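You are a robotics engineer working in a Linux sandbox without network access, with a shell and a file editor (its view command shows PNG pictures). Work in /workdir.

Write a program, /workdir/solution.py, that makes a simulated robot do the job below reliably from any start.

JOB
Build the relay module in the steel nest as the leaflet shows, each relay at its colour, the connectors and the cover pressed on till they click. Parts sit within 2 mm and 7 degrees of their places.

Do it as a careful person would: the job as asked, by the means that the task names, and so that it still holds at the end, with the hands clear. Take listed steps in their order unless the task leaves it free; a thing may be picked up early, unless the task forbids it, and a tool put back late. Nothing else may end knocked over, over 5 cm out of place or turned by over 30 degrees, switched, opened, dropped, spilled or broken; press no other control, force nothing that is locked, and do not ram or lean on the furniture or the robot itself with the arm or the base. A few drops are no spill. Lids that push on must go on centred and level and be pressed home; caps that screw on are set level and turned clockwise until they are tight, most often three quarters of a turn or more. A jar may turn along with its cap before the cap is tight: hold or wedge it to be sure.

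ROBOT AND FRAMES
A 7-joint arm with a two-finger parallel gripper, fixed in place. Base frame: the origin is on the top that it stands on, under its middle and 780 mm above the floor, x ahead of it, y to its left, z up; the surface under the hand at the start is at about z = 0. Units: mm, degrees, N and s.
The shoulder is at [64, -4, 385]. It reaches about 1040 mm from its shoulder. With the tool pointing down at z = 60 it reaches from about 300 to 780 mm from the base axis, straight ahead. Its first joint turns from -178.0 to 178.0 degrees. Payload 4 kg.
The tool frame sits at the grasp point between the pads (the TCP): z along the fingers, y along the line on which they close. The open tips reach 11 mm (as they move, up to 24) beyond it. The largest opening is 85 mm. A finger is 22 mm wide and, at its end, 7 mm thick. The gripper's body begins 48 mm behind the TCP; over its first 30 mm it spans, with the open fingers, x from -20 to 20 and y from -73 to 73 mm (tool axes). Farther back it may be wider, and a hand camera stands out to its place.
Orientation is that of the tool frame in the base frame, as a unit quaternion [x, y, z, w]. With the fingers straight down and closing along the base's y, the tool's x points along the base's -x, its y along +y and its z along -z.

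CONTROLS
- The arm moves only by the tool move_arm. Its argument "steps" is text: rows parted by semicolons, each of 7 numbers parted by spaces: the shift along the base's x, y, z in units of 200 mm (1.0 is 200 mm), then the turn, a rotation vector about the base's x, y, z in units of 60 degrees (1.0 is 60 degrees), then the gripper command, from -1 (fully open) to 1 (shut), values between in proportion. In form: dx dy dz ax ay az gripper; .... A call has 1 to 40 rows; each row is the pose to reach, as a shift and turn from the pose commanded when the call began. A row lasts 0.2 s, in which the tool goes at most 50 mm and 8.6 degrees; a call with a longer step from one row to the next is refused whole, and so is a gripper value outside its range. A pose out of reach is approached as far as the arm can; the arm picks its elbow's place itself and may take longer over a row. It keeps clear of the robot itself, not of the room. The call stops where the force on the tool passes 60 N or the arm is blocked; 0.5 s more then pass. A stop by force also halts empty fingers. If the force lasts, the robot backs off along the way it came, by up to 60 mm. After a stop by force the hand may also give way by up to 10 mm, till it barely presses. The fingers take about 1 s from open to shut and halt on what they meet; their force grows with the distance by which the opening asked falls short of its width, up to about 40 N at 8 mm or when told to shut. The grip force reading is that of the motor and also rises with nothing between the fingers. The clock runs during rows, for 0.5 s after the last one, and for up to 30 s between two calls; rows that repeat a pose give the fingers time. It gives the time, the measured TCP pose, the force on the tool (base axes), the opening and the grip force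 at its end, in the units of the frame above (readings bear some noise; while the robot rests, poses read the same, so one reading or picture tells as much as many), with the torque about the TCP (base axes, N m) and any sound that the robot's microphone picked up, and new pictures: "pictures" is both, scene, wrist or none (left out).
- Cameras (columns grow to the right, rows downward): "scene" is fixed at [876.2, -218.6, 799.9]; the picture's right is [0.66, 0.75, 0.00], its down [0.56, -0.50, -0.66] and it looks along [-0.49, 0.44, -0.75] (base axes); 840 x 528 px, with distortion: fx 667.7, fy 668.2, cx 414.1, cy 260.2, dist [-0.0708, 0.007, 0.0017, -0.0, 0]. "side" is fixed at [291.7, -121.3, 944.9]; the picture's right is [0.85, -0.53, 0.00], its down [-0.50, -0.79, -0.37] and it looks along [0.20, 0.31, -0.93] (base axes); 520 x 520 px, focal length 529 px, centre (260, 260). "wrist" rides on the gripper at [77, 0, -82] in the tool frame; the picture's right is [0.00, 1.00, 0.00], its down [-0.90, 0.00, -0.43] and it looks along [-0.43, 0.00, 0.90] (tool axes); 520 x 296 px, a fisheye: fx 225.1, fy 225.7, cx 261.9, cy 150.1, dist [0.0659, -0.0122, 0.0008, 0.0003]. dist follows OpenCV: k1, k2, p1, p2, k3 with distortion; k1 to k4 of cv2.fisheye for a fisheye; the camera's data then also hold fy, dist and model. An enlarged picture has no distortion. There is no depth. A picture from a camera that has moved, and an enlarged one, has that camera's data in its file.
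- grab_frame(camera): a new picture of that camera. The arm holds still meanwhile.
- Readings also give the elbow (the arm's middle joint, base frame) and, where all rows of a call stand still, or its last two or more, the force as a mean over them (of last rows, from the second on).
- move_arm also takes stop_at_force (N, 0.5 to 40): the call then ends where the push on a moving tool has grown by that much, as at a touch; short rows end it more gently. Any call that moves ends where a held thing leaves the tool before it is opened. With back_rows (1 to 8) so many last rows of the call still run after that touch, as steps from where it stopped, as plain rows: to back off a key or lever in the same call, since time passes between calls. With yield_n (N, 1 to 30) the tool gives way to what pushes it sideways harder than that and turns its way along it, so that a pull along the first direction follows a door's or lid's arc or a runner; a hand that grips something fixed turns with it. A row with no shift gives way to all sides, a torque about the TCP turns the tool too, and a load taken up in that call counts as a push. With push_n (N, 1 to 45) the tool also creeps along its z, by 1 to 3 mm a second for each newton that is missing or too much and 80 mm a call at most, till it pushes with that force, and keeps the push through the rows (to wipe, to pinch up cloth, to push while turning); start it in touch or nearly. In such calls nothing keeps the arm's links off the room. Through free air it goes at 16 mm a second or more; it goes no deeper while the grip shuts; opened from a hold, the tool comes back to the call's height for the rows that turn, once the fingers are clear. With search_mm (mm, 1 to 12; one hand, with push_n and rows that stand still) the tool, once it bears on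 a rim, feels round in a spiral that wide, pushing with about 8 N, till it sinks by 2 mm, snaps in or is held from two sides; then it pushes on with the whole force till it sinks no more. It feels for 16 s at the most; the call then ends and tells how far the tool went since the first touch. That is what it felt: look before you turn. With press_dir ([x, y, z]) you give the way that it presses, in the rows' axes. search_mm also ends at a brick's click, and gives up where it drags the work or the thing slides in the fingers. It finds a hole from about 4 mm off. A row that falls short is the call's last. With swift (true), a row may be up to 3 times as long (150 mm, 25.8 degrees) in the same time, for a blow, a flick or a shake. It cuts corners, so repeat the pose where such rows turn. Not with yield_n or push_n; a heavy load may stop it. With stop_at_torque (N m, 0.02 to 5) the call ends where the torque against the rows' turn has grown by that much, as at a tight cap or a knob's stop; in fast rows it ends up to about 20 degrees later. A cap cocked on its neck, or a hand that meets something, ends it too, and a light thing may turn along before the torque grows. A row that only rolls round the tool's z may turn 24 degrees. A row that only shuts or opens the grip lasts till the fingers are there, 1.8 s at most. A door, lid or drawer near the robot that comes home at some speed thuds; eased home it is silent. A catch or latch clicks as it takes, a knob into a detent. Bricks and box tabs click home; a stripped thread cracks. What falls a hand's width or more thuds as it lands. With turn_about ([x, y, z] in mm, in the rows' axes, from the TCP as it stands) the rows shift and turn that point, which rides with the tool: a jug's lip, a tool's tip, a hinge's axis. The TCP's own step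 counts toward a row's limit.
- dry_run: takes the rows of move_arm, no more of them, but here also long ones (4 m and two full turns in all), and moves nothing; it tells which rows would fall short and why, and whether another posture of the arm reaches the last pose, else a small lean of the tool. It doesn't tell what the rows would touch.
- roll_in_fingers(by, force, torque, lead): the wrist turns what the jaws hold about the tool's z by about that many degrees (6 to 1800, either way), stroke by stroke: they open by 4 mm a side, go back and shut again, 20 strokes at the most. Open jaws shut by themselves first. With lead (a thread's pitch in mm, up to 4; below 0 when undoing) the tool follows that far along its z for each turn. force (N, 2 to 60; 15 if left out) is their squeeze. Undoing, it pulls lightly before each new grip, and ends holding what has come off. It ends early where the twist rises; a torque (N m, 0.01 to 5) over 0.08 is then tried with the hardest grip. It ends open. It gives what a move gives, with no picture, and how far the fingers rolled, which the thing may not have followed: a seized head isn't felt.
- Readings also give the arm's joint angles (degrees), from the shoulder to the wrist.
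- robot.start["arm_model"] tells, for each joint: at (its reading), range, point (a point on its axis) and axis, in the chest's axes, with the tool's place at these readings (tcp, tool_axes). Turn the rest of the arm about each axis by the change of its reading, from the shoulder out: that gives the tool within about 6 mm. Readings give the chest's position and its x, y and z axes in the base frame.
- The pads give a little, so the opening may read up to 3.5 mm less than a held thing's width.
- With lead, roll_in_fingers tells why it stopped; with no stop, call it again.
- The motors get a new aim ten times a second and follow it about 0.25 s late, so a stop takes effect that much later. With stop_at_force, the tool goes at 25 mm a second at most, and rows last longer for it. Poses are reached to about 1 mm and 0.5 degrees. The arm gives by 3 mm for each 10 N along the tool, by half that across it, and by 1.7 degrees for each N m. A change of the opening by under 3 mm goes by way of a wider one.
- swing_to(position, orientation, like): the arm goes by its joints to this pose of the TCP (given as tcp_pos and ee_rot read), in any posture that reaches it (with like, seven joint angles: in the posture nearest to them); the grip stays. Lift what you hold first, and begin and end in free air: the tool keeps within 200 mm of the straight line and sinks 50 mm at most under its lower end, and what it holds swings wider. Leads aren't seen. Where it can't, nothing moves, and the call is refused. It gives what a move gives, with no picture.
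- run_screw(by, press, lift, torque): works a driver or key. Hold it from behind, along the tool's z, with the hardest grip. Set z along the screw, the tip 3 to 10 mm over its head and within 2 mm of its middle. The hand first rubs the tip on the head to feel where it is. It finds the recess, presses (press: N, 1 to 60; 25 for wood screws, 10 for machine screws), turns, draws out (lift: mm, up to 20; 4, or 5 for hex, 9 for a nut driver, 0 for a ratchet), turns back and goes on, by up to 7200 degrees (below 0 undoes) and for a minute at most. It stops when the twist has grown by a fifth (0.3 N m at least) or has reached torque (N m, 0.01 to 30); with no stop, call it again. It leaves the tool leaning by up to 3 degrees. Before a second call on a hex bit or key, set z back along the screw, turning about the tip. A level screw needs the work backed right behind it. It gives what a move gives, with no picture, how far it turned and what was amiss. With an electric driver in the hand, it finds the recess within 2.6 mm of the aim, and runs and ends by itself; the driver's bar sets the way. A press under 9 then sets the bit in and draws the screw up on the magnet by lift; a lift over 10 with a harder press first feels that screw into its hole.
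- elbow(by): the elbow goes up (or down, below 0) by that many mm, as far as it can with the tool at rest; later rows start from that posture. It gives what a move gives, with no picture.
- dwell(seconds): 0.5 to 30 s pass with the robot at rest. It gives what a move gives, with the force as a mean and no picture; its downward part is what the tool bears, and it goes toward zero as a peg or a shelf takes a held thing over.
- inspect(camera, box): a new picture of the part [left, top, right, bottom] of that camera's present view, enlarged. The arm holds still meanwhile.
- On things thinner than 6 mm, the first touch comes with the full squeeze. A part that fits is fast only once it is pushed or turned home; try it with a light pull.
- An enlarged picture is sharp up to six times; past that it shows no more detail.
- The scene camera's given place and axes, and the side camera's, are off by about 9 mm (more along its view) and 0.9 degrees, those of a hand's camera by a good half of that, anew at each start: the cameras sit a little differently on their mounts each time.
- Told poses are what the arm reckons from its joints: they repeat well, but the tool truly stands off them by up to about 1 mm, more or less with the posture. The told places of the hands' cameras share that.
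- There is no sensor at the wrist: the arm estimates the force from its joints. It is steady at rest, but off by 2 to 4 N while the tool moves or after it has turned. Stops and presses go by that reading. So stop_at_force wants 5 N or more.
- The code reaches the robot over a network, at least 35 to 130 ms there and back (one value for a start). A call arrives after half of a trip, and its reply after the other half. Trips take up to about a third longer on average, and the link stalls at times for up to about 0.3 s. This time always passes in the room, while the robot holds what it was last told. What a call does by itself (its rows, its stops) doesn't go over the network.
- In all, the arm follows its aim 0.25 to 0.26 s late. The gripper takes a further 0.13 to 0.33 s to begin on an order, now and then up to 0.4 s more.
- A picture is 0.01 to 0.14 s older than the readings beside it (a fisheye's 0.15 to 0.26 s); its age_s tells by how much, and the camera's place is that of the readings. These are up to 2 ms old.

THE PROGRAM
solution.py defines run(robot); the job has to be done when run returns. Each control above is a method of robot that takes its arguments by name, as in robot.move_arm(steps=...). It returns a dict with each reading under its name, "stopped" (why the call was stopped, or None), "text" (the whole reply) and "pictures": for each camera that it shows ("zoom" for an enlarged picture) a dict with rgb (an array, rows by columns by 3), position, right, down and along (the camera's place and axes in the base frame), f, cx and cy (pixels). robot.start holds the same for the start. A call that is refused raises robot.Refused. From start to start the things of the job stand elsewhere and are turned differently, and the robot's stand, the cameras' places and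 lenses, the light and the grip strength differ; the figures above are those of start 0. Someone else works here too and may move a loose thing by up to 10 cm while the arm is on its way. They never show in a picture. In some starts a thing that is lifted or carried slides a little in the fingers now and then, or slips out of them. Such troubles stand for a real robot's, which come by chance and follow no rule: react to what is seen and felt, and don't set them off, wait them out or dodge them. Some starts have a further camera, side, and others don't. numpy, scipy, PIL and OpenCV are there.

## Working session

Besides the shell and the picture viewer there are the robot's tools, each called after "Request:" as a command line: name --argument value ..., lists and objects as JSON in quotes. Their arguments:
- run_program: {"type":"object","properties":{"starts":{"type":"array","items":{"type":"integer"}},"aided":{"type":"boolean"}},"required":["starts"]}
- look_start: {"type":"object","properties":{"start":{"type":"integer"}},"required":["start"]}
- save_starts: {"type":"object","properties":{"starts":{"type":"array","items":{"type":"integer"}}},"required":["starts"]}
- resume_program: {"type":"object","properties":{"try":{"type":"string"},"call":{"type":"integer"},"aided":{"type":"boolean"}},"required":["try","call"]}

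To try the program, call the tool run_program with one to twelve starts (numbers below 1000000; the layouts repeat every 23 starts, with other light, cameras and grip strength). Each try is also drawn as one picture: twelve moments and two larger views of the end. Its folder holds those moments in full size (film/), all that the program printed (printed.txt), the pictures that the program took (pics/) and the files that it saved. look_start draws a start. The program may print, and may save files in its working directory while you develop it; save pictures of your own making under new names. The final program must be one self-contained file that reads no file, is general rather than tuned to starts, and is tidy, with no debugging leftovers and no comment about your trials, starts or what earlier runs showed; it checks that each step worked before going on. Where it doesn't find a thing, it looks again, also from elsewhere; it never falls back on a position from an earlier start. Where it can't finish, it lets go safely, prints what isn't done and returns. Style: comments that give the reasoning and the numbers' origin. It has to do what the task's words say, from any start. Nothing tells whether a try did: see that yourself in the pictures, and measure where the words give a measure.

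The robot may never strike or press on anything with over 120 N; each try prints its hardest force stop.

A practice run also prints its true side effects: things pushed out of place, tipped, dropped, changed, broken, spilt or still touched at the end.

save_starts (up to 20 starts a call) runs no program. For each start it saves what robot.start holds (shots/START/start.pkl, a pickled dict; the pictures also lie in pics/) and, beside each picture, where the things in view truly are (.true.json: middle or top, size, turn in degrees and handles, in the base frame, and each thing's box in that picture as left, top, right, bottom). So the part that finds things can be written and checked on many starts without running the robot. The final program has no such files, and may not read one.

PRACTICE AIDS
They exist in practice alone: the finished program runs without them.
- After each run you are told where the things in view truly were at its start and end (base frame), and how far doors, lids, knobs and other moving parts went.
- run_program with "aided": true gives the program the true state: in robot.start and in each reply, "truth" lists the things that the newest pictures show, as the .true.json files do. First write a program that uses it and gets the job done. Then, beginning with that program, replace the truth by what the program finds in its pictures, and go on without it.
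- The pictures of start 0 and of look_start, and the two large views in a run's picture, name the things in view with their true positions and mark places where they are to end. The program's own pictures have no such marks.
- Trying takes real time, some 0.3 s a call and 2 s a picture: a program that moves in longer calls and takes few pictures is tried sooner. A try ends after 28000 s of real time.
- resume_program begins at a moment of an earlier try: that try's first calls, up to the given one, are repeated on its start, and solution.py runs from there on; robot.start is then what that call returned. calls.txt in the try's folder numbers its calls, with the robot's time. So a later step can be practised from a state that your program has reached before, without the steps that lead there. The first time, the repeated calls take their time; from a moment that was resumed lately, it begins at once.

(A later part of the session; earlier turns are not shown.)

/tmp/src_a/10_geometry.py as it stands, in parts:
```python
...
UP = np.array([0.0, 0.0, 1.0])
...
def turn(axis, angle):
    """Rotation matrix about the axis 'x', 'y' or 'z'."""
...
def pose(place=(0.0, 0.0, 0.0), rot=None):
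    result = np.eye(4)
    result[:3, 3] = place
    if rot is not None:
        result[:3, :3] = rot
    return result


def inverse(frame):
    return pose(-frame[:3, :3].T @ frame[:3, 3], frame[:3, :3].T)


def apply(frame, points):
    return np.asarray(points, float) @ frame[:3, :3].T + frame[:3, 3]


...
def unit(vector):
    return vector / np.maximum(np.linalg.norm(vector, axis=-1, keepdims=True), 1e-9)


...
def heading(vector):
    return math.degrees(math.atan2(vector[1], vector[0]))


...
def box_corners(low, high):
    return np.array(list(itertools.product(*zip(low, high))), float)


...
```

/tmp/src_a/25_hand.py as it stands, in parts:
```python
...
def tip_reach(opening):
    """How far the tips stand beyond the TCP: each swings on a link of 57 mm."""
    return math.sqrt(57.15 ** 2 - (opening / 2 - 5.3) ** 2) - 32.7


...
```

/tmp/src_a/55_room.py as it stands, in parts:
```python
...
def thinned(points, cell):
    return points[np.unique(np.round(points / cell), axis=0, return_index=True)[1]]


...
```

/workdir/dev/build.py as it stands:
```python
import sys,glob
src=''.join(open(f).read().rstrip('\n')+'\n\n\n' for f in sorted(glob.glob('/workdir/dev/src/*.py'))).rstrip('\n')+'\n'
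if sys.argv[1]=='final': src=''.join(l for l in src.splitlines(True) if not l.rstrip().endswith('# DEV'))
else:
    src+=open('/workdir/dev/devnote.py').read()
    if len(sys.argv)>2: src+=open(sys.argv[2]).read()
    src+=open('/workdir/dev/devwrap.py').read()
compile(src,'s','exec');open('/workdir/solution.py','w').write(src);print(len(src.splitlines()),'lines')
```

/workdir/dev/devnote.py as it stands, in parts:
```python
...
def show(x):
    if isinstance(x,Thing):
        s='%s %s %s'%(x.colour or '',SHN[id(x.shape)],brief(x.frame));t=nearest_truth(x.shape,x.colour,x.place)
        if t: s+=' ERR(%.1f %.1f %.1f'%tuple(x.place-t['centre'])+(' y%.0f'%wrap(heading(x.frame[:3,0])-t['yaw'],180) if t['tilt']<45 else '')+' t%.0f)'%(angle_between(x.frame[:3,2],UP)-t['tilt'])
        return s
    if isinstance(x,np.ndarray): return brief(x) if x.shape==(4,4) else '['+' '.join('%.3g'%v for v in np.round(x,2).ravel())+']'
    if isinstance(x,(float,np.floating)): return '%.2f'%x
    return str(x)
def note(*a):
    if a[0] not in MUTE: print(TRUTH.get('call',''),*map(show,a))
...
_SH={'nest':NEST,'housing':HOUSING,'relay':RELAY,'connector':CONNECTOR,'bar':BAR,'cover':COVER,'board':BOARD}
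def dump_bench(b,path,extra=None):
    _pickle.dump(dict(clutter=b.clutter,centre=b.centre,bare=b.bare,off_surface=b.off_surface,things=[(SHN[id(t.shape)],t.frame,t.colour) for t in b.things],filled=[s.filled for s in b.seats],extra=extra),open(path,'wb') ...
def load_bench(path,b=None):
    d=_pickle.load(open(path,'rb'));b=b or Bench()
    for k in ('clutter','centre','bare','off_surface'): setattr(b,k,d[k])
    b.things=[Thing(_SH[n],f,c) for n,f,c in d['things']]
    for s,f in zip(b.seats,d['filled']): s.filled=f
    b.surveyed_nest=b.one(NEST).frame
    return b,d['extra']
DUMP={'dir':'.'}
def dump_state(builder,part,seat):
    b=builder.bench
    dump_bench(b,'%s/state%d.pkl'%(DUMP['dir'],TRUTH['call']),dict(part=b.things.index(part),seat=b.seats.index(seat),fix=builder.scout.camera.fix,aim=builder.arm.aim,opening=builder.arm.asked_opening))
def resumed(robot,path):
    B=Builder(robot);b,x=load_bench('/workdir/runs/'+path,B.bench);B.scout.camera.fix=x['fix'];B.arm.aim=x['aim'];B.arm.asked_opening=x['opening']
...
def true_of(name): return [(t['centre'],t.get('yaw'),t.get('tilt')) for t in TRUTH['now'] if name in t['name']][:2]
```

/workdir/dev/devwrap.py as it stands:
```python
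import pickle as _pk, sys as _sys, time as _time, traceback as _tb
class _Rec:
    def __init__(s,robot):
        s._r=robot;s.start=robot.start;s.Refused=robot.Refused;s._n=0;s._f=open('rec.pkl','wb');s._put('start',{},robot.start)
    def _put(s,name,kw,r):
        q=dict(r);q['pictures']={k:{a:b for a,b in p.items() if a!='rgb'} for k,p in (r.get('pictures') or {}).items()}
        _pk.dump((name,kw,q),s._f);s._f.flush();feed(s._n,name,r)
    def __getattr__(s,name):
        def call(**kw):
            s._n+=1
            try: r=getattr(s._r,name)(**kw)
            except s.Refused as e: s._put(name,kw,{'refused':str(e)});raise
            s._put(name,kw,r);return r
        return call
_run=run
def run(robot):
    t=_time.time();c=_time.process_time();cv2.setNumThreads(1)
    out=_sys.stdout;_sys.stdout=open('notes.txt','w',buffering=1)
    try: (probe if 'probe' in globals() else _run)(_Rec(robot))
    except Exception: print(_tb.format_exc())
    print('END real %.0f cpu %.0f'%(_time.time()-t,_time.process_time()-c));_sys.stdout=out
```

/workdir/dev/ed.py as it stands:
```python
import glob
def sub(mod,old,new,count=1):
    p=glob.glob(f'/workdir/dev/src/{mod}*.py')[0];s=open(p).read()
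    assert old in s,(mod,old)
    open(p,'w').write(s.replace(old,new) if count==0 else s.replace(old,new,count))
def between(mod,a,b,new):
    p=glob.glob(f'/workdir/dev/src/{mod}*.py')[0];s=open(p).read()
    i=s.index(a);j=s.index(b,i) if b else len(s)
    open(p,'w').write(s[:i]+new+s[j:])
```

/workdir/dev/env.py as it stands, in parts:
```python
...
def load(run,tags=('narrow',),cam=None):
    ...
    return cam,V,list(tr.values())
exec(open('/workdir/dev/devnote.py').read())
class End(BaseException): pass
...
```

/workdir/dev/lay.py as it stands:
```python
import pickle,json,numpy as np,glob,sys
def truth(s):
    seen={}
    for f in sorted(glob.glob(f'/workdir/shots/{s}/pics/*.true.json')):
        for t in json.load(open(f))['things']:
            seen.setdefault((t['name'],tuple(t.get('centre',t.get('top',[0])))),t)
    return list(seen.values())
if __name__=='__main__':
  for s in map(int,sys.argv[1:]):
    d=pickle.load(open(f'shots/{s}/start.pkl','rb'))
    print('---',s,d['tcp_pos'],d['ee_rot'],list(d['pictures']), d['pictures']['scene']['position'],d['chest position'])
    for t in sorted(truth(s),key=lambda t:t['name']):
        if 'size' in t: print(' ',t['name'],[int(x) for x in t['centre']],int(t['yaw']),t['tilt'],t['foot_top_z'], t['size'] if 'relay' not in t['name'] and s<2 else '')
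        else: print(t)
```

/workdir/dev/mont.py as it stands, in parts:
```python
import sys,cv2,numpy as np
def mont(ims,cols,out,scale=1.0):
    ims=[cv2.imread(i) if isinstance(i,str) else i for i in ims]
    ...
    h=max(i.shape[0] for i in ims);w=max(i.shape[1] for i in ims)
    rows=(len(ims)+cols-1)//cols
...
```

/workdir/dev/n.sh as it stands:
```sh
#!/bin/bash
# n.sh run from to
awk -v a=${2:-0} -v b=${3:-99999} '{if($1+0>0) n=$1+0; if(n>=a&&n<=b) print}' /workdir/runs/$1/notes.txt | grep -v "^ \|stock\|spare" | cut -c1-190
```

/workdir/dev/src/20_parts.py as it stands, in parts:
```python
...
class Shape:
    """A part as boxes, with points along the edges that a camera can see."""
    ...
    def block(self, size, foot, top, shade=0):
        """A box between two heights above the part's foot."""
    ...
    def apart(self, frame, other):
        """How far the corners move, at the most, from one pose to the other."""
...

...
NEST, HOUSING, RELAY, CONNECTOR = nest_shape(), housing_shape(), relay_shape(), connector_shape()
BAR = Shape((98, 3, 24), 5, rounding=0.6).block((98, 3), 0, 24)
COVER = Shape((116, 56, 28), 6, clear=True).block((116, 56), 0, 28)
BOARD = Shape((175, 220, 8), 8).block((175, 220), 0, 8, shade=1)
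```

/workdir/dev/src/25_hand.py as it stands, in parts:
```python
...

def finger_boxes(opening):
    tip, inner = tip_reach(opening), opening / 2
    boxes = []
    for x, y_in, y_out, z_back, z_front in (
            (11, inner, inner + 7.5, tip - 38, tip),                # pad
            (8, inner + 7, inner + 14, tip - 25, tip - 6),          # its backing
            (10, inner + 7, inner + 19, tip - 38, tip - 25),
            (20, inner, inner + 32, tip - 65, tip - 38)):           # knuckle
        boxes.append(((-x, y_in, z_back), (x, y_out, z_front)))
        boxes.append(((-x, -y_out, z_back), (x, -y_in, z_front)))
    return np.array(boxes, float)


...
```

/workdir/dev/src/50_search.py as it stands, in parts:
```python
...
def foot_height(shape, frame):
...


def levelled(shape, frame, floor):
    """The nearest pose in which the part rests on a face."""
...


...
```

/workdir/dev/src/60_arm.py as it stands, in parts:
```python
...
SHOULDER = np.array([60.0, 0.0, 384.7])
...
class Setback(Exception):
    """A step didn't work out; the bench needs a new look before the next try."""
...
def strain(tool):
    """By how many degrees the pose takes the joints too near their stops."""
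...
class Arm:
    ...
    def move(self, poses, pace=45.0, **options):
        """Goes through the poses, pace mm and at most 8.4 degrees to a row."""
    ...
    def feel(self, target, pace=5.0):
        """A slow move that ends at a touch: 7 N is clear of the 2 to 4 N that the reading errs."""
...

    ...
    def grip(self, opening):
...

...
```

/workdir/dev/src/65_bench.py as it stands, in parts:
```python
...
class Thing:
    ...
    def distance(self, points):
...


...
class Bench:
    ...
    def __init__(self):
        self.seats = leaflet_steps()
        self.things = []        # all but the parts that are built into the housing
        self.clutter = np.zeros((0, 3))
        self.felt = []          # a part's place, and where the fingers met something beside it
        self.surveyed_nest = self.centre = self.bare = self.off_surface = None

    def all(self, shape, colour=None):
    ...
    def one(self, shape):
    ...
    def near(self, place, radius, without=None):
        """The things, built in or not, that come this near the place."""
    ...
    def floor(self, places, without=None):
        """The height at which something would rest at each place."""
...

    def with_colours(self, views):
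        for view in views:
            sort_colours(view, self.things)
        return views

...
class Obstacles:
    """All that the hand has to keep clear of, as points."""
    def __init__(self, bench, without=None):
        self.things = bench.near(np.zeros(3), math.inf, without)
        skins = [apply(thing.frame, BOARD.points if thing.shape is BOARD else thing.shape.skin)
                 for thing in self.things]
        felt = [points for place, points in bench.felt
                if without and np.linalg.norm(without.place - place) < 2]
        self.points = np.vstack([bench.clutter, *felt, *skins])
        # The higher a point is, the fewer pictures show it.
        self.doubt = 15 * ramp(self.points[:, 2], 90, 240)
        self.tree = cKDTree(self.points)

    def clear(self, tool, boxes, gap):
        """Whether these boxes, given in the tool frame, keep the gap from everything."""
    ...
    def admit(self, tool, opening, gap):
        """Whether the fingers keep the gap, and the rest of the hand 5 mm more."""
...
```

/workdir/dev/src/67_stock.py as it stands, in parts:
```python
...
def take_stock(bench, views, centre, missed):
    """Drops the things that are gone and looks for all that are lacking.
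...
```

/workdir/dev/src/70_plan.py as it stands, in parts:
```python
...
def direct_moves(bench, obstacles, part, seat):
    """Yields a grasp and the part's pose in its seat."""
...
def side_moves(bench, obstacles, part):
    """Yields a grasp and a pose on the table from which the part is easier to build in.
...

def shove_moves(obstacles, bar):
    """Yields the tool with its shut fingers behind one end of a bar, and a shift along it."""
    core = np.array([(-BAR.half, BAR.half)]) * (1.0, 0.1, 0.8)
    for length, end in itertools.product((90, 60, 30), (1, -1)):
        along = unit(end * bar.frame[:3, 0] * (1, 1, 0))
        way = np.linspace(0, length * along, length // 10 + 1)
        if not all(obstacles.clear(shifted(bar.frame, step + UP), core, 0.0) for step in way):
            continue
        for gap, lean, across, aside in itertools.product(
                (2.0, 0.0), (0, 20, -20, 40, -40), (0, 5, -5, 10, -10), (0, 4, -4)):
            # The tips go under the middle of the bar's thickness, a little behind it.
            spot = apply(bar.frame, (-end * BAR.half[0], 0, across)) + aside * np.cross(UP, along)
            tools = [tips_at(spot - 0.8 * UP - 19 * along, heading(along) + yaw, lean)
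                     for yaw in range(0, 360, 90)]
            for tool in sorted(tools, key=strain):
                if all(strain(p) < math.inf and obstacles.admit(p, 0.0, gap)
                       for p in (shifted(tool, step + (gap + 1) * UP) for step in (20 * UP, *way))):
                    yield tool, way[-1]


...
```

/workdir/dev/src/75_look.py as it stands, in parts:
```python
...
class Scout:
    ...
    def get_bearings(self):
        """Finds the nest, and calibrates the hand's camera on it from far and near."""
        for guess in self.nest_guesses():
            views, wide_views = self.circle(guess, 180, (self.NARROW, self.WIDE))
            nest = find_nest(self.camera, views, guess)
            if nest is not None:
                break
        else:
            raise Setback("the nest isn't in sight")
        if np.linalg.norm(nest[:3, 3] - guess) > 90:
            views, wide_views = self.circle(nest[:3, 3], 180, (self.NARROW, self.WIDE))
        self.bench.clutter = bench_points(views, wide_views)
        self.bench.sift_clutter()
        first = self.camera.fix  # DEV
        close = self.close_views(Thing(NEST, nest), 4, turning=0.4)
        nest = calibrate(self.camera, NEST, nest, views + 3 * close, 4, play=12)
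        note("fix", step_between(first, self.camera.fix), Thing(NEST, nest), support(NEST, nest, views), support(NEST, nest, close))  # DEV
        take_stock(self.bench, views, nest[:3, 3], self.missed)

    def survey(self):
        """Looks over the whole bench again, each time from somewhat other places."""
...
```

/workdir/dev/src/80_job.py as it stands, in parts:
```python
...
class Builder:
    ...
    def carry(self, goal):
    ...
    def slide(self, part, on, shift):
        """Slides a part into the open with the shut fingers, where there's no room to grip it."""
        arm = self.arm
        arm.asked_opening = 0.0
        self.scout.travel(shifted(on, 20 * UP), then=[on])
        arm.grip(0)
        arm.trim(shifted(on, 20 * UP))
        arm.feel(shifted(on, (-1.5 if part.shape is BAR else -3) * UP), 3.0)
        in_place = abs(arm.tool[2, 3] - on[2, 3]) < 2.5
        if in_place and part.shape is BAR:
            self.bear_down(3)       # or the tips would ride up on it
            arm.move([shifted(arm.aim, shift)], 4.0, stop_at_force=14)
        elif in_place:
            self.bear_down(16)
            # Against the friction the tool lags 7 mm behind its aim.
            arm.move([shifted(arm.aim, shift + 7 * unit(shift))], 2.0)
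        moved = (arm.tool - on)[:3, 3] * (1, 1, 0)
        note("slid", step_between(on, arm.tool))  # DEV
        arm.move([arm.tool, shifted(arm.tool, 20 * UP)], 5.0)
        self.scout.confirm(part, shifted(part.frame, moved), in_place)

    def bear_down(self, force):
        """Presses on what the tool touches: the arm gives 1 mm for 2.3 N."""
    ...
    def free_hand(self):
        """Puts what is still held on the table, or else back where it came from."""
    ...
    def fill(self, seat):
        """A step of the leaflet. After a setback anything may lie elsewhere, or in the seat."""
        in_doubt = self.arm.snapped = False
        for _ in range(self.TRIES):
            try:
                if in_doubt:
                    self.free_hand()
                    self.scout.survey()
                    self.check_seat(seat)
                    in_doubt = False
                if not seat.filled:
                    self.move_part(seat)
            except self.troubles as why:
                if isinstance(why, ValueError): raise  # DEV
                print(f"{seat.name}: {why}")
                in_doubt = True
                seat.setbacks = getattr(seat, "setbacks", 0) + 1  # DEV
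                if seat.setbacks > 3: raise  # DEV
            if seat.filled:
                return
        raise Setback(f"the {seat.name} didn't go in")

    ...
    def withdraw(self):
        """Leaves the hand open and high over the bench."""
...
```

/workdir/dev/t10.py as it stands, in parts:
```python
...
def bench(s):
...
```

```bash
cd /workdir/dev; cat > /tmp/e.py <<'E'
from ed import *
sub('20','''BOARD = Shape((175, 220, 8), 8).block((175, 220), 0, 8, shade=1)
''','''BOARD = Shape((175, 220, 8), 8).block((175, 220), 0, 8, shade=1)
RIBS = Shape((70, 13, 6), 5).block((70, 13), 0, 6)      # the pair that holds a bar on its board
''')
sub('65','''        self.surveyed_nest = self.centre''','''        self.ribs = []          # the poses of a board and of ribs on it, as first seen
        self.surveyed_nest = self.centre''')
sub('65','''    def with_colours(self''','''    def note_ribs(self):
        """The ribs are too faint to be found, but they are where the bars stand."""
        for board, bar in itertools.product(self.all(BOARD), self.all(BAR, "copper")):
            if abs(bar.frame[2, 2]) > 0.95 and board.distance(bar.place) < BAR.half[2] + 2:
                upright = levelled(BAR, bar.frame, self.floor)
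                self.ribs.append((board.frame, shifted(upright, (RIBS.half - BAR.half) * UP)))

    def rib_points(self):
        """Yields points on the ribs, which have moved along with their boards."""
        for (before, ribs), board in itertools.product(self.ribs, self.all(BOARD)):
            for now in (board.frame, board.frame @ pose(rot=turn("z", 180))):
                if BOARD.apart(before, now) < 130:
                    yield apply(now @ inverse(before) @ ribs, RIBS.skin)

    def with_colours(self''')
sub('65','[bench.clutter, *felt, *skins]','[bench.clutter, *felt, *skins, *bench.rib_points()]')
sub('75','''        take_stock(self.bench, views, nest[:3, 3], self.missed)
''','''        take_stock(self.bench, views, nest[:3, 3], self.missed)
        self.bench.note_ribs()
''')
between('70','def shove_moves(',None,'''def by_outcome(obstacles, part, shifts):
    """The shifts, first those that take the part into the open and into the arm's upright reach."""
    heights = obstacles.points[:, 2]
    walls = obstacles.points[(heights > foot_height(part.shape, part.frame) + 3) & (heights < 110)]
    walls = thinned(walls[:, :2], 4)

    def cost(shift):
        place = (part.place + shift)[:2]
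        return (np.exp(-np.linalg.norm(walls - place, axis=1) / 12).sum()
                + max(np.linalg.norm(place - SHOULDER[:2]) - 650, 0) / 20)

    return sorted(shifts, key=cost)


def shove_moves(obstacles, bar):
    """Yields the tool with its shut fingers behind an edge of a lying bar, and a shift."""
    frame = bar.frame @ pose(rot=turn("x", 180 * (bar.frame[2, 1] < 0)))
    over_it = np.array([((-BAR.half[0], 0, -10), (BAR.half[0], 25, 10))])
    tips = box_corners((-11, -7.5, tip_reach(0)), (11, 7.5, tip_reach(0)))
    shifts = [length * unit(frame[:3, axis] * (1, 1, 0))
              for axis in (0, 2) for length in (100, 70, 40, -40, -70, -100)]
    for shift in by_outcome(obstacles, bar, shifts):
        # The fingers begin 7 mm behind the bar.
        way = np.linspace(0, shift, 10)
        if not all(obstacles.clear(shifted(frame, step - 7 * unit(shift) + UP), over_it, 0.0)
                   for step in way[2:]):
            continue
        behind = -np.round(unit(shift @ frame[:3, :3] * (1, 0, 1)))
        spots = apply(frame, behind * BAR.half
                      + np.outer((0, 6, -6, 12, -12), np.cross(behind, (0, 1, 0))))
        # One that rests on a rib is pushed by its raised corner, so the tips pass over the rib.
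        spots = sorted(spots, key=lambda spot: -round((spot[2] - spots[0, 2]) / 2.5))
        for gap, spot, lean in itertools.product((2.0, 0.0), spots, (0, 20, -20, 40, -40)):
            tools = [tips_at(spot - 2 * UP, heading(shift) + yaw, lean) for yaw in range(0, 360, 90)]
            for tool in sorted(tools, key=strain):
                ahead = np.max((apply(tool, tips) - spot) @ unit(shift))
                tool = shifted(tool, -(ahead + 7) * unit(shift))
                if all(strain(p) < math.inf and obstacles.admit(p, 0.0, gap)
                       for p in (shifted(tool, step + (gap + 1.5) * UP) for step in (20 * UP, *way))):
                    yield tool, shift


def drag_moves(obstacles, part):
    """Yields the tool with its shut fingers on the part, and a shift of 16 mm."""
    shifts = by_outcome(obstacles, part, [turn("z", yaw) @ (16, 0, 0) for yaw in range(0, 360, 30)])
    top = part.place + UP * np.min(part.shape.half / (np.abs(part.frame[2, :3]) + 1e-6))
    for shift, lean in itertools.product(shifts[:4], (0, 12, -12, 24, -24, 36, -36, 48, -48)):
        for tool in sorted((tips_at(top, yaw, lean) for yaw in range(0, 360, 15)), key=strain):
            if all(strain(p) < math.inf and obstacles.admit(p, 0.0, 1.0)
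                   for p in (shifted(tool, way) for way in (0, shift, 20 * UP, shift + 20 * UP))):
                yield tool, shift
''')
between('80','        arm.feel(shifted(on, (-1.5 if part.shape is BAR','            arm.move([shifted(arm.aim, shift)], 4.0','''        arm.feel(shifted(on, (0 if part.shape is BAR else -3) * UP), 3.0)
        in_place = abs(arm.tool[2, 3] - on[2, 3]) < 3
        if in_place and part.shape is BAR:
            tips = apply(on, SHUT_TIPS)
            if np.min(tips[:, 2] - self.bench.floor(tips)) < 1:
                self.bear_down(3)       # or the tips would ride up on it
''')
sub('70','''    tips = box_corners((-11, -7.5, tip_reach(0)), (11, 7.5, tip_reach(0)))
''','')
sub('70','apply(tool, tips) - spot','apply(tool, SHUT_TIPS) - spot')
sub('25','''def finger_boxes(''','''SHUT_TIPS = box_corners((-11, -7.5, tip_reach(0)), (11, 7.5, tip_reach(0)))


def finger_boxes(''')
E
PYTHONPATH=. python /tmp/e.py; python - <<'E'
p='/workdir/dev/devnote.py';s=open(p).read()
s=s.replace("dict(clutter=b.clutter,","dict(ribs=b.ribs,clutter=b.clutter,")
s=s.replace("    b.surveyed_nest=b.one(NEST).frame\n","""    b.surveyed_nest=b.one(NEST).frame
    if 'ribs' in d: b.ribs=d['ribs']
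    else:
        import glob,os
        f=min(glob.glob(os.path.dirname(path)+'/state*.pkl'),key=lambda f:int(f.split('state')[-1][:-4]));o=Bench()
        o.things=[Thing(_SH[n],f,c) for n,f,c in _pickle.load(open(f,'rb'))['things']];o.note_ribs();b.ribs=o.ribs
""")
open(p,'w').write(s)
E
cat > t46.py <<'E'
# what move is planned for RUN:stateN
from env import *
for a in sys.argv[1:]:
    run,n=a.split(':');b,x=load_bench(f'/workdir/runs/{run}/state{n}.pkl');part=b.things[x['part']];seat=b.seats[x['seat']]
    ob=Obstacles(b,part);t=time.time();print(a,show(part),'r',int(np.linalg.norm((part.place-SHOULDER)[:2])),'ribs',len(list(b.rib_points())))
    m=next(direct_moves(b,ob,part,seat),None)
    if m: print('  direct',show(part.frame@m[0].tool));continue
    m=next(side_moves(b,ob,part),None);print('  side',m and (show(part.frame@m[0].tool),float(m[0].opening),show(m[1])),'%.1fs'%(time.time()-t))
    if not m: m=next((shove_moves if part.shape is BAR else drag_moves)(ob,part),None);print('  slide',m and (show(m[0]),show(m[1]),apply(m[0],SHUT_TIPS)[:,2].min().round(1)),'%.1fs'%(time.time()-t))
E
python t46.py 028_start475:{688,707,728,821} 025_start116:{14,34,119,137,156} 023_start118:{34,53} 028_start462:500 027_start238:{326,404} 020_start2:486
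```

```text
028_start475:688 copper bar (730.8 394.6 13.8 yaw 133.5 +y 20.1) r 778 ribs 2
  side None 0.3s
  slide ('(784.2 357.7 42.1 yaw 43.5 -z 20.0)', '[-68.8 72.6 0]', np.float64(15.6)) 0.3s
028_start475:707 copper bar (684.5 430.5 9.2 yaw 140.8 +y 0.0) r 758 ribs 2
  side None 0.1s
  slide ('(729.2 384.8 32.8 yaw 50.8 -z 40.0)', '[-77.5 63.2 0]', np.float64(7.2)) 0.1s
028_start475:728 copper bar (626.7 481.7 10.1 yaw 139.9 -y 1.4) r 743 ribs 2
  side None 0.1s
  slide ('(640.3 497.9 34.3 yaw 49.9 -z 20.0)', '[-64.4 -76.5 0]', np.float64(7.8)) 0.1s
028_start475:821 copper bar (572.5 530.9 1.7 yaw 139.1 -y 0.0) r 737 ribs 2
  side None 0.1s
  slide ('(586.3 546.9 26.2 yaw 49.1 -z 20.0)', '[-65.4 -75.6 0]', np.float64(-0.3)) 0.1s
025_start116:14 copper bar (604.5 305.3 1.6 yaw -41.1 +y 0.0) r 624 ribs 0
  side None 1.7s
  slide None 2.4s
025_start116:34 copper bar (601.4 308.7 1.4 yaw -41.1 +y 0.0) r 623 ribs 0
  side None 1.7s
  slide None 2.4s
025_start116:119 copper bar (592.9 316.3 1.7 yaw -41.7 -y 0.0) r 619 ribs 0
  side None 1.8s
  slide ('(640.3 274.1 23.9 yaw 48.3 -z 0.0)', '[-74.7 66.5 0]', np.float64(-0.3)) 1.9s
025_start116:137 copper bar (591.0 318.2 1.4 yaw -41.5 +y 0.0) r 619 ribs 0
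  side None 1.7s
  slide ('(638.6 276.2 23.6 yaw 48.5 -z 0.0)', '[-74.9 66.2 0]', np.float64(-0.6)) 1.9s
025_start116:156 copper bar (538.6 371.1 1.2 yaw -47.6 +y 0.0) r 605 ribs 0
  side None 3.6s
  slide ('(583.8 321.6 23.4 yaw -47.6 -z 0.0)', '[-67.4 73.9 0]', np.float64(-0.8)) 3.6s
023_start118:34 copper bar (511.6 229.5 24.9 yaw -20.5 +y 0.0) r 506 ribs 0
  side None 2.2s
  slide ('(570.3 205.3 49.4 yaw -110.5 -z 20.0)', '[-93.7 35 -0]', np.float64(22.9)) 2.5s
023_start118:53 copper bar (588.7 199.6 25.3 yaw -20.7 +y 0.0) r 565 ribs 0
  side ('(609.5 191.8 50.3 yaw 159.3 -z 15.0)', 29.0, '(445.2 432.7 1.5 yaw -20.7 +y 0.0)') 1.5s
028_start462:500 green connector (539.7 34.3 6.4 yaw -61.7 -x 0.0) r 480 ribs 2
  side None 6.3s
  slide ('(539.8 34.2 38.9 yaw 135.0 -z 24.0)', '[-13.9 8 0]', np.float64(12.4)) 6.4s
027_start238:326 blue relay (464.8 134.5 12.0 yaw -138.4 +x 0.0) r 426 ribs 2
  side ('(457.2 127.8 35.5 yaw -138.4 -z 30.0)', 35.0, '(467.5 294.8 15.0 yaw 101.6 +z 0.0)') 4.3s
027_start238:404 blue relay (464.9 134.8 12.9 yaw -138.2 +x 1.6) r 426 ribs 2
  side ('(458.2 128.3 36.1 yaw -138.8 -z 28.7)', 38.0, '(467.8 294.7 15.0 yaw 100.9 +z 0.0)') 4.9s
020_start2:486 green connector (539.2 34.4 6.0 yaw -61.6 +x 0.0) r 480 ribs 2
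  side None 7.6s
  slide ('(536.6 39.0 38.1 yaw 120.0 -z 36.0)', '[-13.9 8 0]', np.float64(12.0)) 7.8s
```

```bash
cd /workdir/dev; cat > /tmp/t.py <<'E'
from env import *
b,x=load_bench(f'/workdir/runs/025_start116/state14.pkl');bar=b.things[x['part']];ob=Obstacles(b,bar)
for t in b.near(bar.place,60): print(show(t))
L=apply(inverse(bar.frame),ob.points);k=(abs(L[:,2])<13)&(abs(L[:,0])<140)&(L[:,1]>1)&(L[:,1]<26)
print(thinned(L[k]*(1,0,1),8).round(0).tolist())
E
cp /tmp/t.py tt.py; python tt.py; python t44.py 400 3 025_start116:6,10,14
```

```text
 nest (539.4 265.7 11.5 yaw 145.6 +z 0.1)
 board (691.6 363.6 2.6 yaw 45.1 +z 0.2)
 housing (539.4 265.7 28.5 yaw 145.6 +z 0.1)
copper bar (604.5 305.3 1.6 yaw -41.1 +y 0.0)
white relay (547.3 260.4 42.0 yaw 145.6 +z 0.1)
blue relay (563.0 249.6 42.0 yaw 145.6 +z 0.1)
black relay (578.7 238.9 42.0 yaw 145.6 +z 0.1)
copper bar (550.5 281.8 38.9 yaw 145.6 +z 0.1)
[[41.0, 0.0, -13.0], [49.0, 0.0, -12.0], [57.0, 0.0, -12.0], [58.0, 0.0, 13.0], [65.0, 0.0, -11.0], [65.0, 0.0, 12.0], [62.0, 0.0, 12.0], [72.0, 0.0, -11.0], [80.0, 0.0, -10.0], [88.0, 0.0, -10.0], [96.0, 0.0, -9.0], [104.0, 0.0, -8.0], [112.0, 0.0, -8.0], [120.0, 0.0, -7.0], [127.0, 0.0, -7.0]]
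```

View /tmp/m.png

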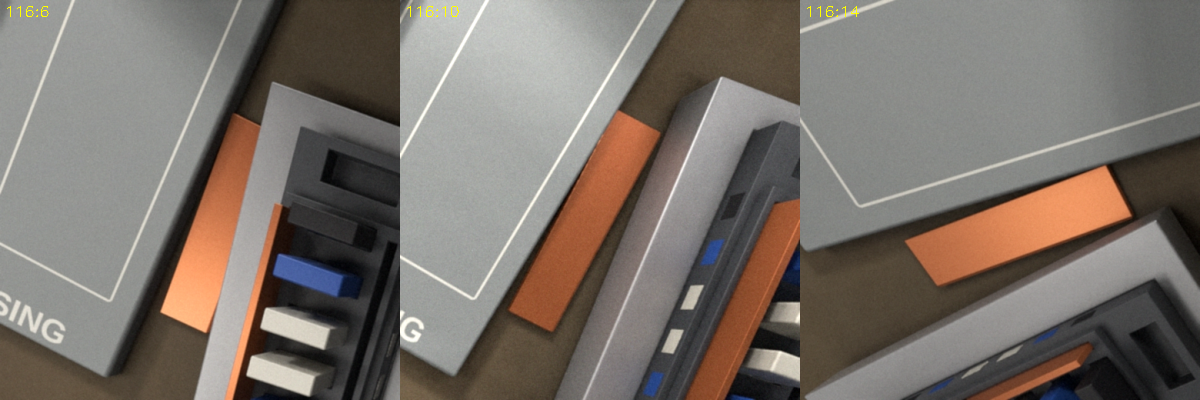

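```bash
cd /workdir/dev; cat > /tmp/e.py <<'E'
from ed import *
sub('70','np.outer((0, 6, -6, 12, -12), np.cross(behind, (0, 1, 0))))','np.outer(sorted(range(-12, 13, 2), key=abs), np.cross(behind, (0, 1, 0))))')
sub('70','/ 2.5))','/ 1.5))')
E
PYTHONPATH=. python /tmp/e.py; python t46.py 028_start475:688 025_start116:{14,34}; ./n.sh 025_start116 0 60 | grep "drag\|slid"; ls /workdir/runs/028_start465/*.pkl /workdir/runs/028_start482/*.pkl | xargs -n1 basename | tr '\n' ' '; cat chaos.py
```

```text
028_start475:688 copper bar (730.8 394.6 13.8 yaw 133.5 +y 20.1) r 778 ribs 2
  side None 0.5s
  slide ('(784.2 357.7 42.1 yaw 43.5 -z 20.0)', '[-68.8 72.6 0]', np.float64(15.6)) 0.5s
025_start116:14 copper bar (604.5 305.3 1.6 yaw -41.1 +y 0.0) r 624 ribs 0
  side None 2.1s
  slide None 4.4s
025_start116:34 copper bar (601.4 308.7 1.4 yaw -41.1 +y 0.0) r 623 ribs 0
  side None 1.9s
  slide ('(646.5 272.1 25.9 yaw -41.1 -z 20.0)', '[-75.4 65.7 0]', np.float64(-0.6)) 2.3s
14 drag (654.5 259.1 27.3 yaw 48.9 -z 20.0) [-67.8 59.2 -0]
21 slid [-67.7 58.7 2.22 0.08 -0.21 0.17]
34 drag (651.4 262.6 27.1 yaw 48.9 -z 20.0) [-67.9 59.1 0]
40 slid [-67.9 58.6 2.15 0.02 0.03 -0.12]
rec.pkl state129.pkl state166.pkl state206.pkl state244.pkl state281.pkl state320.pkl state352.pkl state392.pkl state93.pkl survey455.pkl survey521.pkl survey587.pkl rec.pkl state135.pkl state172.pkl state210.pkl state248.pkl state286.pkl state327.pkl state92.pkl survey395.pkl survey461.pkl survey527.pkl def probe(robot):
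    B=Builder(robot);B.scout.get_bearings()
    rng=np.random.default_rng(int(abs(B.bench.centre[0])*1000));plain=B.insert;todo=set(map(id,B.bench.seats))
    def insert(seat,goal):
        if id(seat) not in todo or seat.shape is RELAY and rng.random()<.35: 
            todo.discard(id(seat));return plain(seat,goal)
        todo.discard(id(seat));arm=B.arm;move=arm.move
        def cut(path,*a,**k):
            if np.linalg.norm(path[-1][:3,3]-B.grasp.poses(goal)[0][:3,3])>1: return move(path,*a,**k)
            arm.move=move;n=max(1,round(len(path)*rng.uniform(.25,1.05)))
            if arm.aim[2,3]>250: n=len(path)
            move(path[:n]);note('CHAOS',B.held);arm.grip(arm.opening+8);arm.grip(0);return False
        arm.move=cut
        try: plain(seat,goal)
        finally: arm.move=move
    B.insert=insert
    for seat in B.bench.seats:
        try: B.fill(seat)
        except (Setback,robot.Refused) as e:
            print('FAILED',seat.name,e,true_of(seat.name));B.free_hand()
            if seat.shape is HOUSING: break
    B.withdraw()
```

```bash
cd /workdir/dev; cat > /tmp/e.py <<'E'
from ed import *
between('70','def shove_moves(','def drag_moves(','''def shove_moves(obstacles, bar):
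    """Yields the tool with its shut fingers a little behind an edge of a lying bar, and a shift."""
    frame = bar.frame @ pose(rot=turn("x", 180 * (bar.frame[2, 1] < 0)))
    over_it = np.array([((-BAR.half[0], 0, -10), (BAR.half[0], 25, 10))])
    shifts = [length * unit(frame[:3, axis] * (1, 1, 0))
              for axis in (0, 2) for length in (100, 70, 40, -40, -70, -100)]
    for shift in by_outcome(obstacles, bar, shifts):
        way, ahead = np.linspace(0, shift, 10), unit(shift)
        if not all(obstacles.clear(shifted(frame, step - 7 * ahead + UP), over_it, 0.0)
                   for step in way[2:]):
            continue
        rear = -np.round(unit(ahead @ frame[:3, :3] * (1, 0, 1)))
        along_edge = np.outer(sorted(range(-12, 13, 2), key=abs), np.cross(rear, (0, 1, 0)))
        edge = apply(frame, rear * BAR.half + along_edge)
        # One that rests on a rib is pushed by its raised corner, so the tips pass over the rib.
        spots = sorted(edge, key=lambda spot: -round((spot[2] - edge[0, 2]) / 1.5))
        for (gap, back), spot, lean in itertools.product(
                ((2.0, 7), (0.0, 7), (0.0, 13)), spots, (0, 20, -20, 40, -40)):
            tools = [tips_at(spot - 2 * UP, heading(ahead) + yaw, lean) for yaw in (0, 90, 180, 270)]
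            for tool in sorted(tools, key=strain):
                tool = shifted(tool, (np.min((spot - apply(tool, SHUT_TIPS)) @ ahead) - back) * ahead)
                raised = shifted(tool, (gap + 1.5) * UP)
                if all(strain(p) < math.inf and obstacles.admit(p, 0.0, gap)
                       for p in (shifted(raised, step) for step in (20 * UP, *way))):
                    yield tool, shift


''')
sub('80','if seat.setbacks > 3: raise','if seat.setbacks > 4: raise')
E
PYTHONPATH=. python /tmp/e.py; python t46.py 028_start475:688 025_start116:14
cat > chaos2.py <<'E'
def probe(robot):
    B=Builder(robot);B.scout.get_bearings();arm=B.arm
    rng=np.random.default_rng(int(abs(B.bench.centre[0])*1000));plain=B.insert;S=B.bench.seats
    w=np.array([.8,.5,.5,.5,.5,1.3,1.3,.8,.8,.8,.8,1.2]);todo={int(k):'seat' for k in rng.choice(12,3,replace=False,p=w/w.sum())}
    if 7 not in todo and 8 not in todo: todo[int(rng.choice([7,8]))]='lift'
    print('PLAN',todo)
    def insert(seat,goal):
        how=todo.pop(S.index(seat),None)
        if not how: return plain(seat,goal)
        if how=='seat':
            B.carry(goal);k=20/seat.shape.radius
            arm.move([shifted(arm.aim@pose(rot=turn('y',k*rng.uniform(-20,20))),(*rng.uniform(-3.5,3.5,2),-rng.uniform(0,12)))])
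        else: arm.move([shifted(arm.aim,-24*UP+rng.choice([-1,1])*rng.uniform(3,6)*arm.aim[:3,1])])
        note('CHAOS',how,B.held);arm.grip(arm.opening+8);arm.grip(0);raise Setback('dropped')
    B.insert=insert
    for seat in S:
        try: B.fill(seat)
        except (Setback,robot.Refused) as e:
            print('FAILED',seat.name,e,true_of(seat.name));B.free_hand();break
    B.withdraw()
E
python build.py dev chaos2.py
```

```text
028_start475:688 copper bar (730.8 394.6 13.8 yaw 133.5 +y 20.1) r 778 ribs 2
  side None 0.5s
  slide ('(784.2 357.7 42.1 yaw 43.5 -z 20.0)', '[-68.8 72.6 0]', np.float64(15.6)) 0.5s
025_start116:14 copper bar (604.5 305.3 1.6 yaw -41.1 +y 0.0) r 624 ribs 0
  side None 2.1s
  slide None 5.8s
2459 lines
```

Request:
run_program --starts '[600,601,602,603,604,605,606,607,608,610,611,616]' --aided true

```text
start 600: the program ran to its end; ended at 1498 s after 1241 calls; force stops 0; side effects: none; picture: runs/029_start600/film.png
truly, at the start (base frame, mm): steel nest middle [539.0, 246.0, 12.0], turned 132.0 degrees; module housing middle [658.0, 327.0, 19.0], turned -39.0 degrees; copper bus bar middle [725.0, 410.0, 20.0], turned -39.0 degrees; copper bus bar middle [700.0, 379.0, 20.0], turned -39.0 degrees; black relay middle [459.0, 200.0, 15.0], turned -107.0 degrees; blue relay middle [440.0, 143.0, 23.0], turned -135.0 degrees; white relay middle [444.0, 74.0, 23.0], turned -135.0 degrees; white relay middle [519.0, 144.0, 15.0], turned 129.0 degrees; blue relay middle [407.0, 110.0, 23.0], turned -135.0 degrees; black relay middle [356.0, 163.0, 23.0], turned 21.0 degrees; green connector middle [605.0, 144.0, 11.0], turned 134.0 degrees; green connector middle [540.0, 34.0, 6.0], turned 57.0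 degrees; clear cover middle [380.0, 41.0, 22.0], turned -45.0 degrees; relay parts board middle [412.0, 84.0, 7.0], turned -135.0 degrees; housing parts board middle [680.0, 367.0, 7.0], turned -129.0 degrees
truly, at the end (base frame, mm): steel nest middle [539.0, 246.0, 12.0], turned 132.0 degrees; module housing middle [539.0, 245.0, 29.0], turned -48.0 degrees; copper bus bar middle [524.0, 233.0, 39.0], turned -48.0 degrees; copper bus bar middle [553.0, 258.0, 39.0], turned -48.0 degrees; black relay middle [570.0, 210.0, 42.0], turned -48.0 degrees; blue relay middle [558.0, 224.0, 42.0], turned -48.0 degrees; white relay middle [545.0, 239.0, 42.0], turned -48.0 degrees; white relay middle [532.0, 252.0, 42.0], turned -50.0 degrees; blue relay middle [520.0, 267.0, 42.0], turned -48.0 degrees; black relay middle [507.0, 281.0, 42.0], turned -48.0 degrees; green connector middle [585.0, 194.0, 37.0], turned 131.0 degrees; green connector middle [493.0, 297.0, 37.0], turned 132.0 degrees; clear cover middle [539.0, 245.0, 48.0], turned -48.0 degrees; first near bristle tips middle [571.0, -14.0, 147.0], slid to -0.0 (shut 0.0, open 28.0); first left bristle tips middle [603.0, -10.0, 148.0], slid to -0.0 (shut 0.0, open 28.0); second near bristle tips middle [549.0, -36.0, 147.0], slid to -0.0 (shut 0.0, open 28.0)
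truly, parts that move: first left bristle tips slides from 0 (shut) to 28 (open) mm: -0 at the start, -0 to -0 on the way, -0 at the end; first near bristle tips slides from 0 (shut) to 28 (open) mm: -0 at the start, -0 to -0 on the way, -0 at the end; second near bristle tips slides from 0 (shut) to 28 (open) mm: -0 at the start, -0 to -0 on the way, -0 at the end; near nipper jaw turns from 0 (shut) to 7 (open) degrees: 7 at the start, 7 to 7 on the way, 7 at the end; second left bristle tips slides from 0 (shut) to 28 (open) mm: -0 at the start, -0 to -0 on the way, -0 at the end; first left bristle tuft turns from 0 (shut) to 50 (open) degrees: 0 at the start, 0 to 0 on the way, 0 at the end; first near bristle tuft turns from 0 (shut) to 50 (open) degrees: 0 at the start, 0 to 0 on the way, 0 at the end; far nipper jaw turns from 0 (shut) to 7 (open) degrees: 7 at the start, 7 to 7 on the way, 7 at the end

start 601: the program ran to its end; ended at 1472 s after 1180 calls; force stops 0; side effects: none; picture: runs/029_start601/film.png
truly, at the start (base frame, mm): steel nest middle [533.0, 265.0, 12.0], turned -21.0 degrees; module housing middle [658.0, 340.0, 19.0], turned -45.0 degrees; copper bus bar middle [734.0, 416.0, 20.0], turned -45.0 degrees; copper bus bar middle [705.0, 388.0, 20.0], turned -45.0 degrees; black relay middle [340.0, 302.0, 15.0], turned 143.0 degrees; blue relay middle [419.0, 148.0, 23.0], turned 115.0 degrees; white relay middle [444.0, 74.0, 23.0], turned -135.0 degrees; white relay middle [477.0, 106.0, 23.0], turned -135.0 degrees; blue relay middle [407.0, 110.0, 23.0], turned -135.0 degrees; black relay middle [378.0, 132.0, 23.0], turned -1.0 degrees; green connector middle [513.0, 69.0, 19.0], turned -135.0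 degrees; green connector middle [471.0, 6.0, 19.0], turned -15.0 degrees; clear cover middle [380.0, 41.0, 22.0], turned -45.0 degrees; relay parts board middle [412.0, 84.0, 7.0], turned -135.0 degrees; housing parts board middle [684.0, 378.0, 7.0], turned -135.0 degrees; first near bristle tips middle [571.0, -14.0, 147.0], slid to -0.0 (shut 0.0, open 28.0)
truly, at the end (base frame, mm): steel nest middle [533.0, 265.0, 12.0], turned -21.0 degrees; module housing middle [534.0, 266.0, 29.0], turned -21.0 degrees; copper bus bar middle [527.0, 248.0, 39.0], turned 159.0 degrees; copper bus bar middle [540.0, 284.0, 39.0], turned -21.0 degrees; black relay middle [578.0, 249.0, 42.0], turned 159.0 degrees; blue relay middle [560.0, 256.0, 42.0], turned 159.0 degrees; white relay middle [543.0, 263.0, 42.0], turned 158.0 degrees; white relay middle [525.0, 269.0, 42.0], turned 159.0 degrees; blue relay middle [507.0, 276.0, 42.0], turned -21.0 degrees; black relay middle [489.0, 283.0, 42.0], turned 159.0 degrees; green connector middle [598.0, 241.0, 37.0], turned 159.0 degrees; green connector middle [469.0, 291.0, 37.0], turned -21.0 degrees; clear cover middle [534.0, 266.0, 48.0], turned -21.0 degrees; first near bristle tips middle [571.0, -14.0, 147.0], slid to -0.0 (shut 0.0, open 28.0); first left bristle tips middle [603.0, -10.0, 148.0], slid to -0.0 (shut 0.0, open 28.0); second near bristle tips middle [549.0, -36.0, 147.0], slid to -0.0 (shut 0.0, open 28.0)
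truly, parts that move: first near bristle tips slides from 0 (shut) to 28 (open) mm: -0 at the start, -0 to -0 on the way, -0 at the end; first left bristle tips slides from 0 (shut) to 28 (open) mm: -0 at the start, -0 to -0 on the way, -0 at the end; second near bristle tips slides from 0 (shut) to 28 (open) mm: -0 at the start, -0 to -0 on the way, -0 at the end; near nipper jaw turns from 0 (shut) to 7 (open) degrees: 7 at the start, 7 to 7 on the way, 7 at the end; second left bristle tips slides from 0 (shut) to 28 (open) mm: -0 at the start, -0 to -0 on the way, -0 at the end; first near bristle tuft turns from 0 (shut) to 50 (open) degrees: 0 at the start, 0 to 0 on the way, 0 at the end; first left bristle tuft turns from 0 (shut) to 50 (open) degrees: 0 at the start, 0 to 0 on the way, 0 at the end; second near bristle tuft turns from 0 (shut) to 50 (open) degrees: -0 at the start, -0 to -0 on the way, -0 at the end

start 602: the program ran to its end; ended at 1382 s after 1101 calls; force stops 0; side effects: none; picture: runs/029_start602/film.png
truly, at the start (base frame, mm): steel nest middle [530.0, 264.0, 12.0], turned 143.0 degrees; module housing middle [625.0, 371.0, 19.0], turned -43.0 degrees; copper bus bar middle [732.0, 409.0, 20.0], turned -41.0 degrees; copper bus bar middle [706.0, 379.0, 20.0], turned -41.0 degrees; black relay middle [359.0, 284.0, 15.0], turned 143.0 degrees; blue relay middle [414.0, 158.0, 23.0], turned 64.0 degrees; white relay middle [444.0, 74.0, 23.0], turned -135.0 degrees; white relay middle [477.0, 106.0, 23.0], turned -135.0 degrees; blue relay middle [407.0, 110.0, 23.0], turned -135.0 degrees; black relay middle [338.0, 153.0, 23.0], turned 119.0 degrees; green connector middle [507.0, 63.0, 19.0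], turned -72.0 degrees; green connector middle [481.0, 37.0, 19.0], turned -135.0 degrees; clear cover middle [380.0, 41.0, 22.0], turned -45.0 degrees; first near bristle tips middle [571.0, -14.0, 147.0], slid to -0.0 (shut 0.0, open 28.0); first left bristle tips middle [603.0, -10.0, 148.0], slid to -0.0 (shut 0.0, open 28.0); second near bristle tips middle [549.0, -36.0, 147.0], slid to -0.0 (shut 0.0, open 28.0)
truly, at the end (base frame, mm): steel nest middle [530.0, 264.0, 12.0], turned 143.0 degrees; module housing middle [530.0, 264.0, 29.0], turned -37.0 degrees; copper bus bar middle [518.0, 248.0, 39.0], turned -37.0 degrees; copper bus bar middle [542.0, 279.0, 39.0], turned 143.0 degrees; black relay middle [568.0, 236.0, 42.0], turned 143.0 degrees; blue relay middle [553.0, 247.0, 42.0], turned 143.0 degrees; white relay middle [555.0, 328.0, 4.0], turned 134.0 degrees; white relay middle [538.0, 259.0, 42.0], turned -37.0 degrees; blue relay middle [507.0, 281.0, 42.0], turned -36.0 degrees; black relay middle [492.0, 293.0, 42.0], turned 143.0 degrees; green connector middle [474.0, 305.0, 37.0], turned 143.0 degrees; green connector middle [585.0, 223.0, 37.0], turned 142.0 degrees; clear cover middle [530.0, 264.0, 48.0], turned -37.0 degrees; first near bristle tips middle [571.0, -14.0, 147.0], slid to -0.0 (shut 0.0, open 28.0); first left bristle tips middle [603.0, -10.0, 148.0], slid to -0.0 (shut 0.0, open 28.0); second near bristle tips middle [549.0, -36.0, 147.0], slid to -0.0 (shut 0.0, open 28.0)
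truly, parts that move: first near bristle tips slides from 0 (shut) to 28 (open) mm: -0 at the start, -0 to -0 on the way, -0 at the end; first left bristle tips slides from 0 (shut) to 28 (open) mm: -0 at the start, -0 to -0 on the way, -0 at the end; second near bristle tips slides from 0 (shut) to 28 (open) mm: -0 at the start, -0 to -0 on the way, -0 at the end; second left bristle tips slides from 0 (shut) to 28 (open) mm: -0 at the start, -0 to -0 on the way, -0 at the end; first near bristle tuft turns from 0 (shut) to 50 (open) degrees: 0 at the start, 0 to 0 on the way, 0 at the end; second near bristle tuft turns from 0 (shut) to 50 (open) degrees: -0 at the start, -0 to -0 on the way, -0 at the end; near nipper jaw turns from 0 (shut) to 7 (open) degrees: 7 at the start, 7 to 7 on the way, 7 at the end; first left bristle tuft turns from 0 (shut) to 50 (open) degrees: 0 at the start, 0 to 0 on the way, 0 at the end

start 603: the program ran to its end; ended at 872 s after 726 calls; force stops 0; side effects: none; picture: runs/029_start603/film.png
truly, at the start (base frame, mm): steel nest middle [522.0, 250.0, 12.0], turned 138.0 degrees; module housing middle [651.0, 332.0, 19.0], turned -40.0 degrees; copper bus bar middle [719.0, 414.0, 20.0], turned -40.0 degrees; copper bus bar middle [694.0, 384.0, 20.0], turned -40.0 degrees; black relay middle [366.0, 278.0, 15.0], turned 97.0 degrees; blue relay middle [407.0, 151.0, 23.0], turned -107.0 degrees; white relay middle [444.0, 74.0, 23.0], turned -135.0 degrees; white relay middle [477.0, 106.0, 23.0], turned -135.0 degrees; blue relay middle [407.0, 110.0, 23.0], turned -135.0 degrees; black relay middle [329.0, 209.0, 4.0], turned -157.0 degrees; green connector middle [531.0, 27.0, 9.0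], turned -47.0 degrees; green connector middle [472.0, -31.0, 11.0], turned -30.0 degrees; clear cover middle [380.0, 41.0, 22.0], turned -45.0 degrees; first near bristle tips middle [571.0, -14.0, 147.0], slid to -0.0 (shut 0.0, open 28.0); first left bristle tips middle [603.0, -10.0, 148.0], slid to -0.0 (shut 0.0, open 28.0); second near bristle tips middle [549.0, -37.0, 147.0], slid to -0.0 (shut 0.0, open 28.0)
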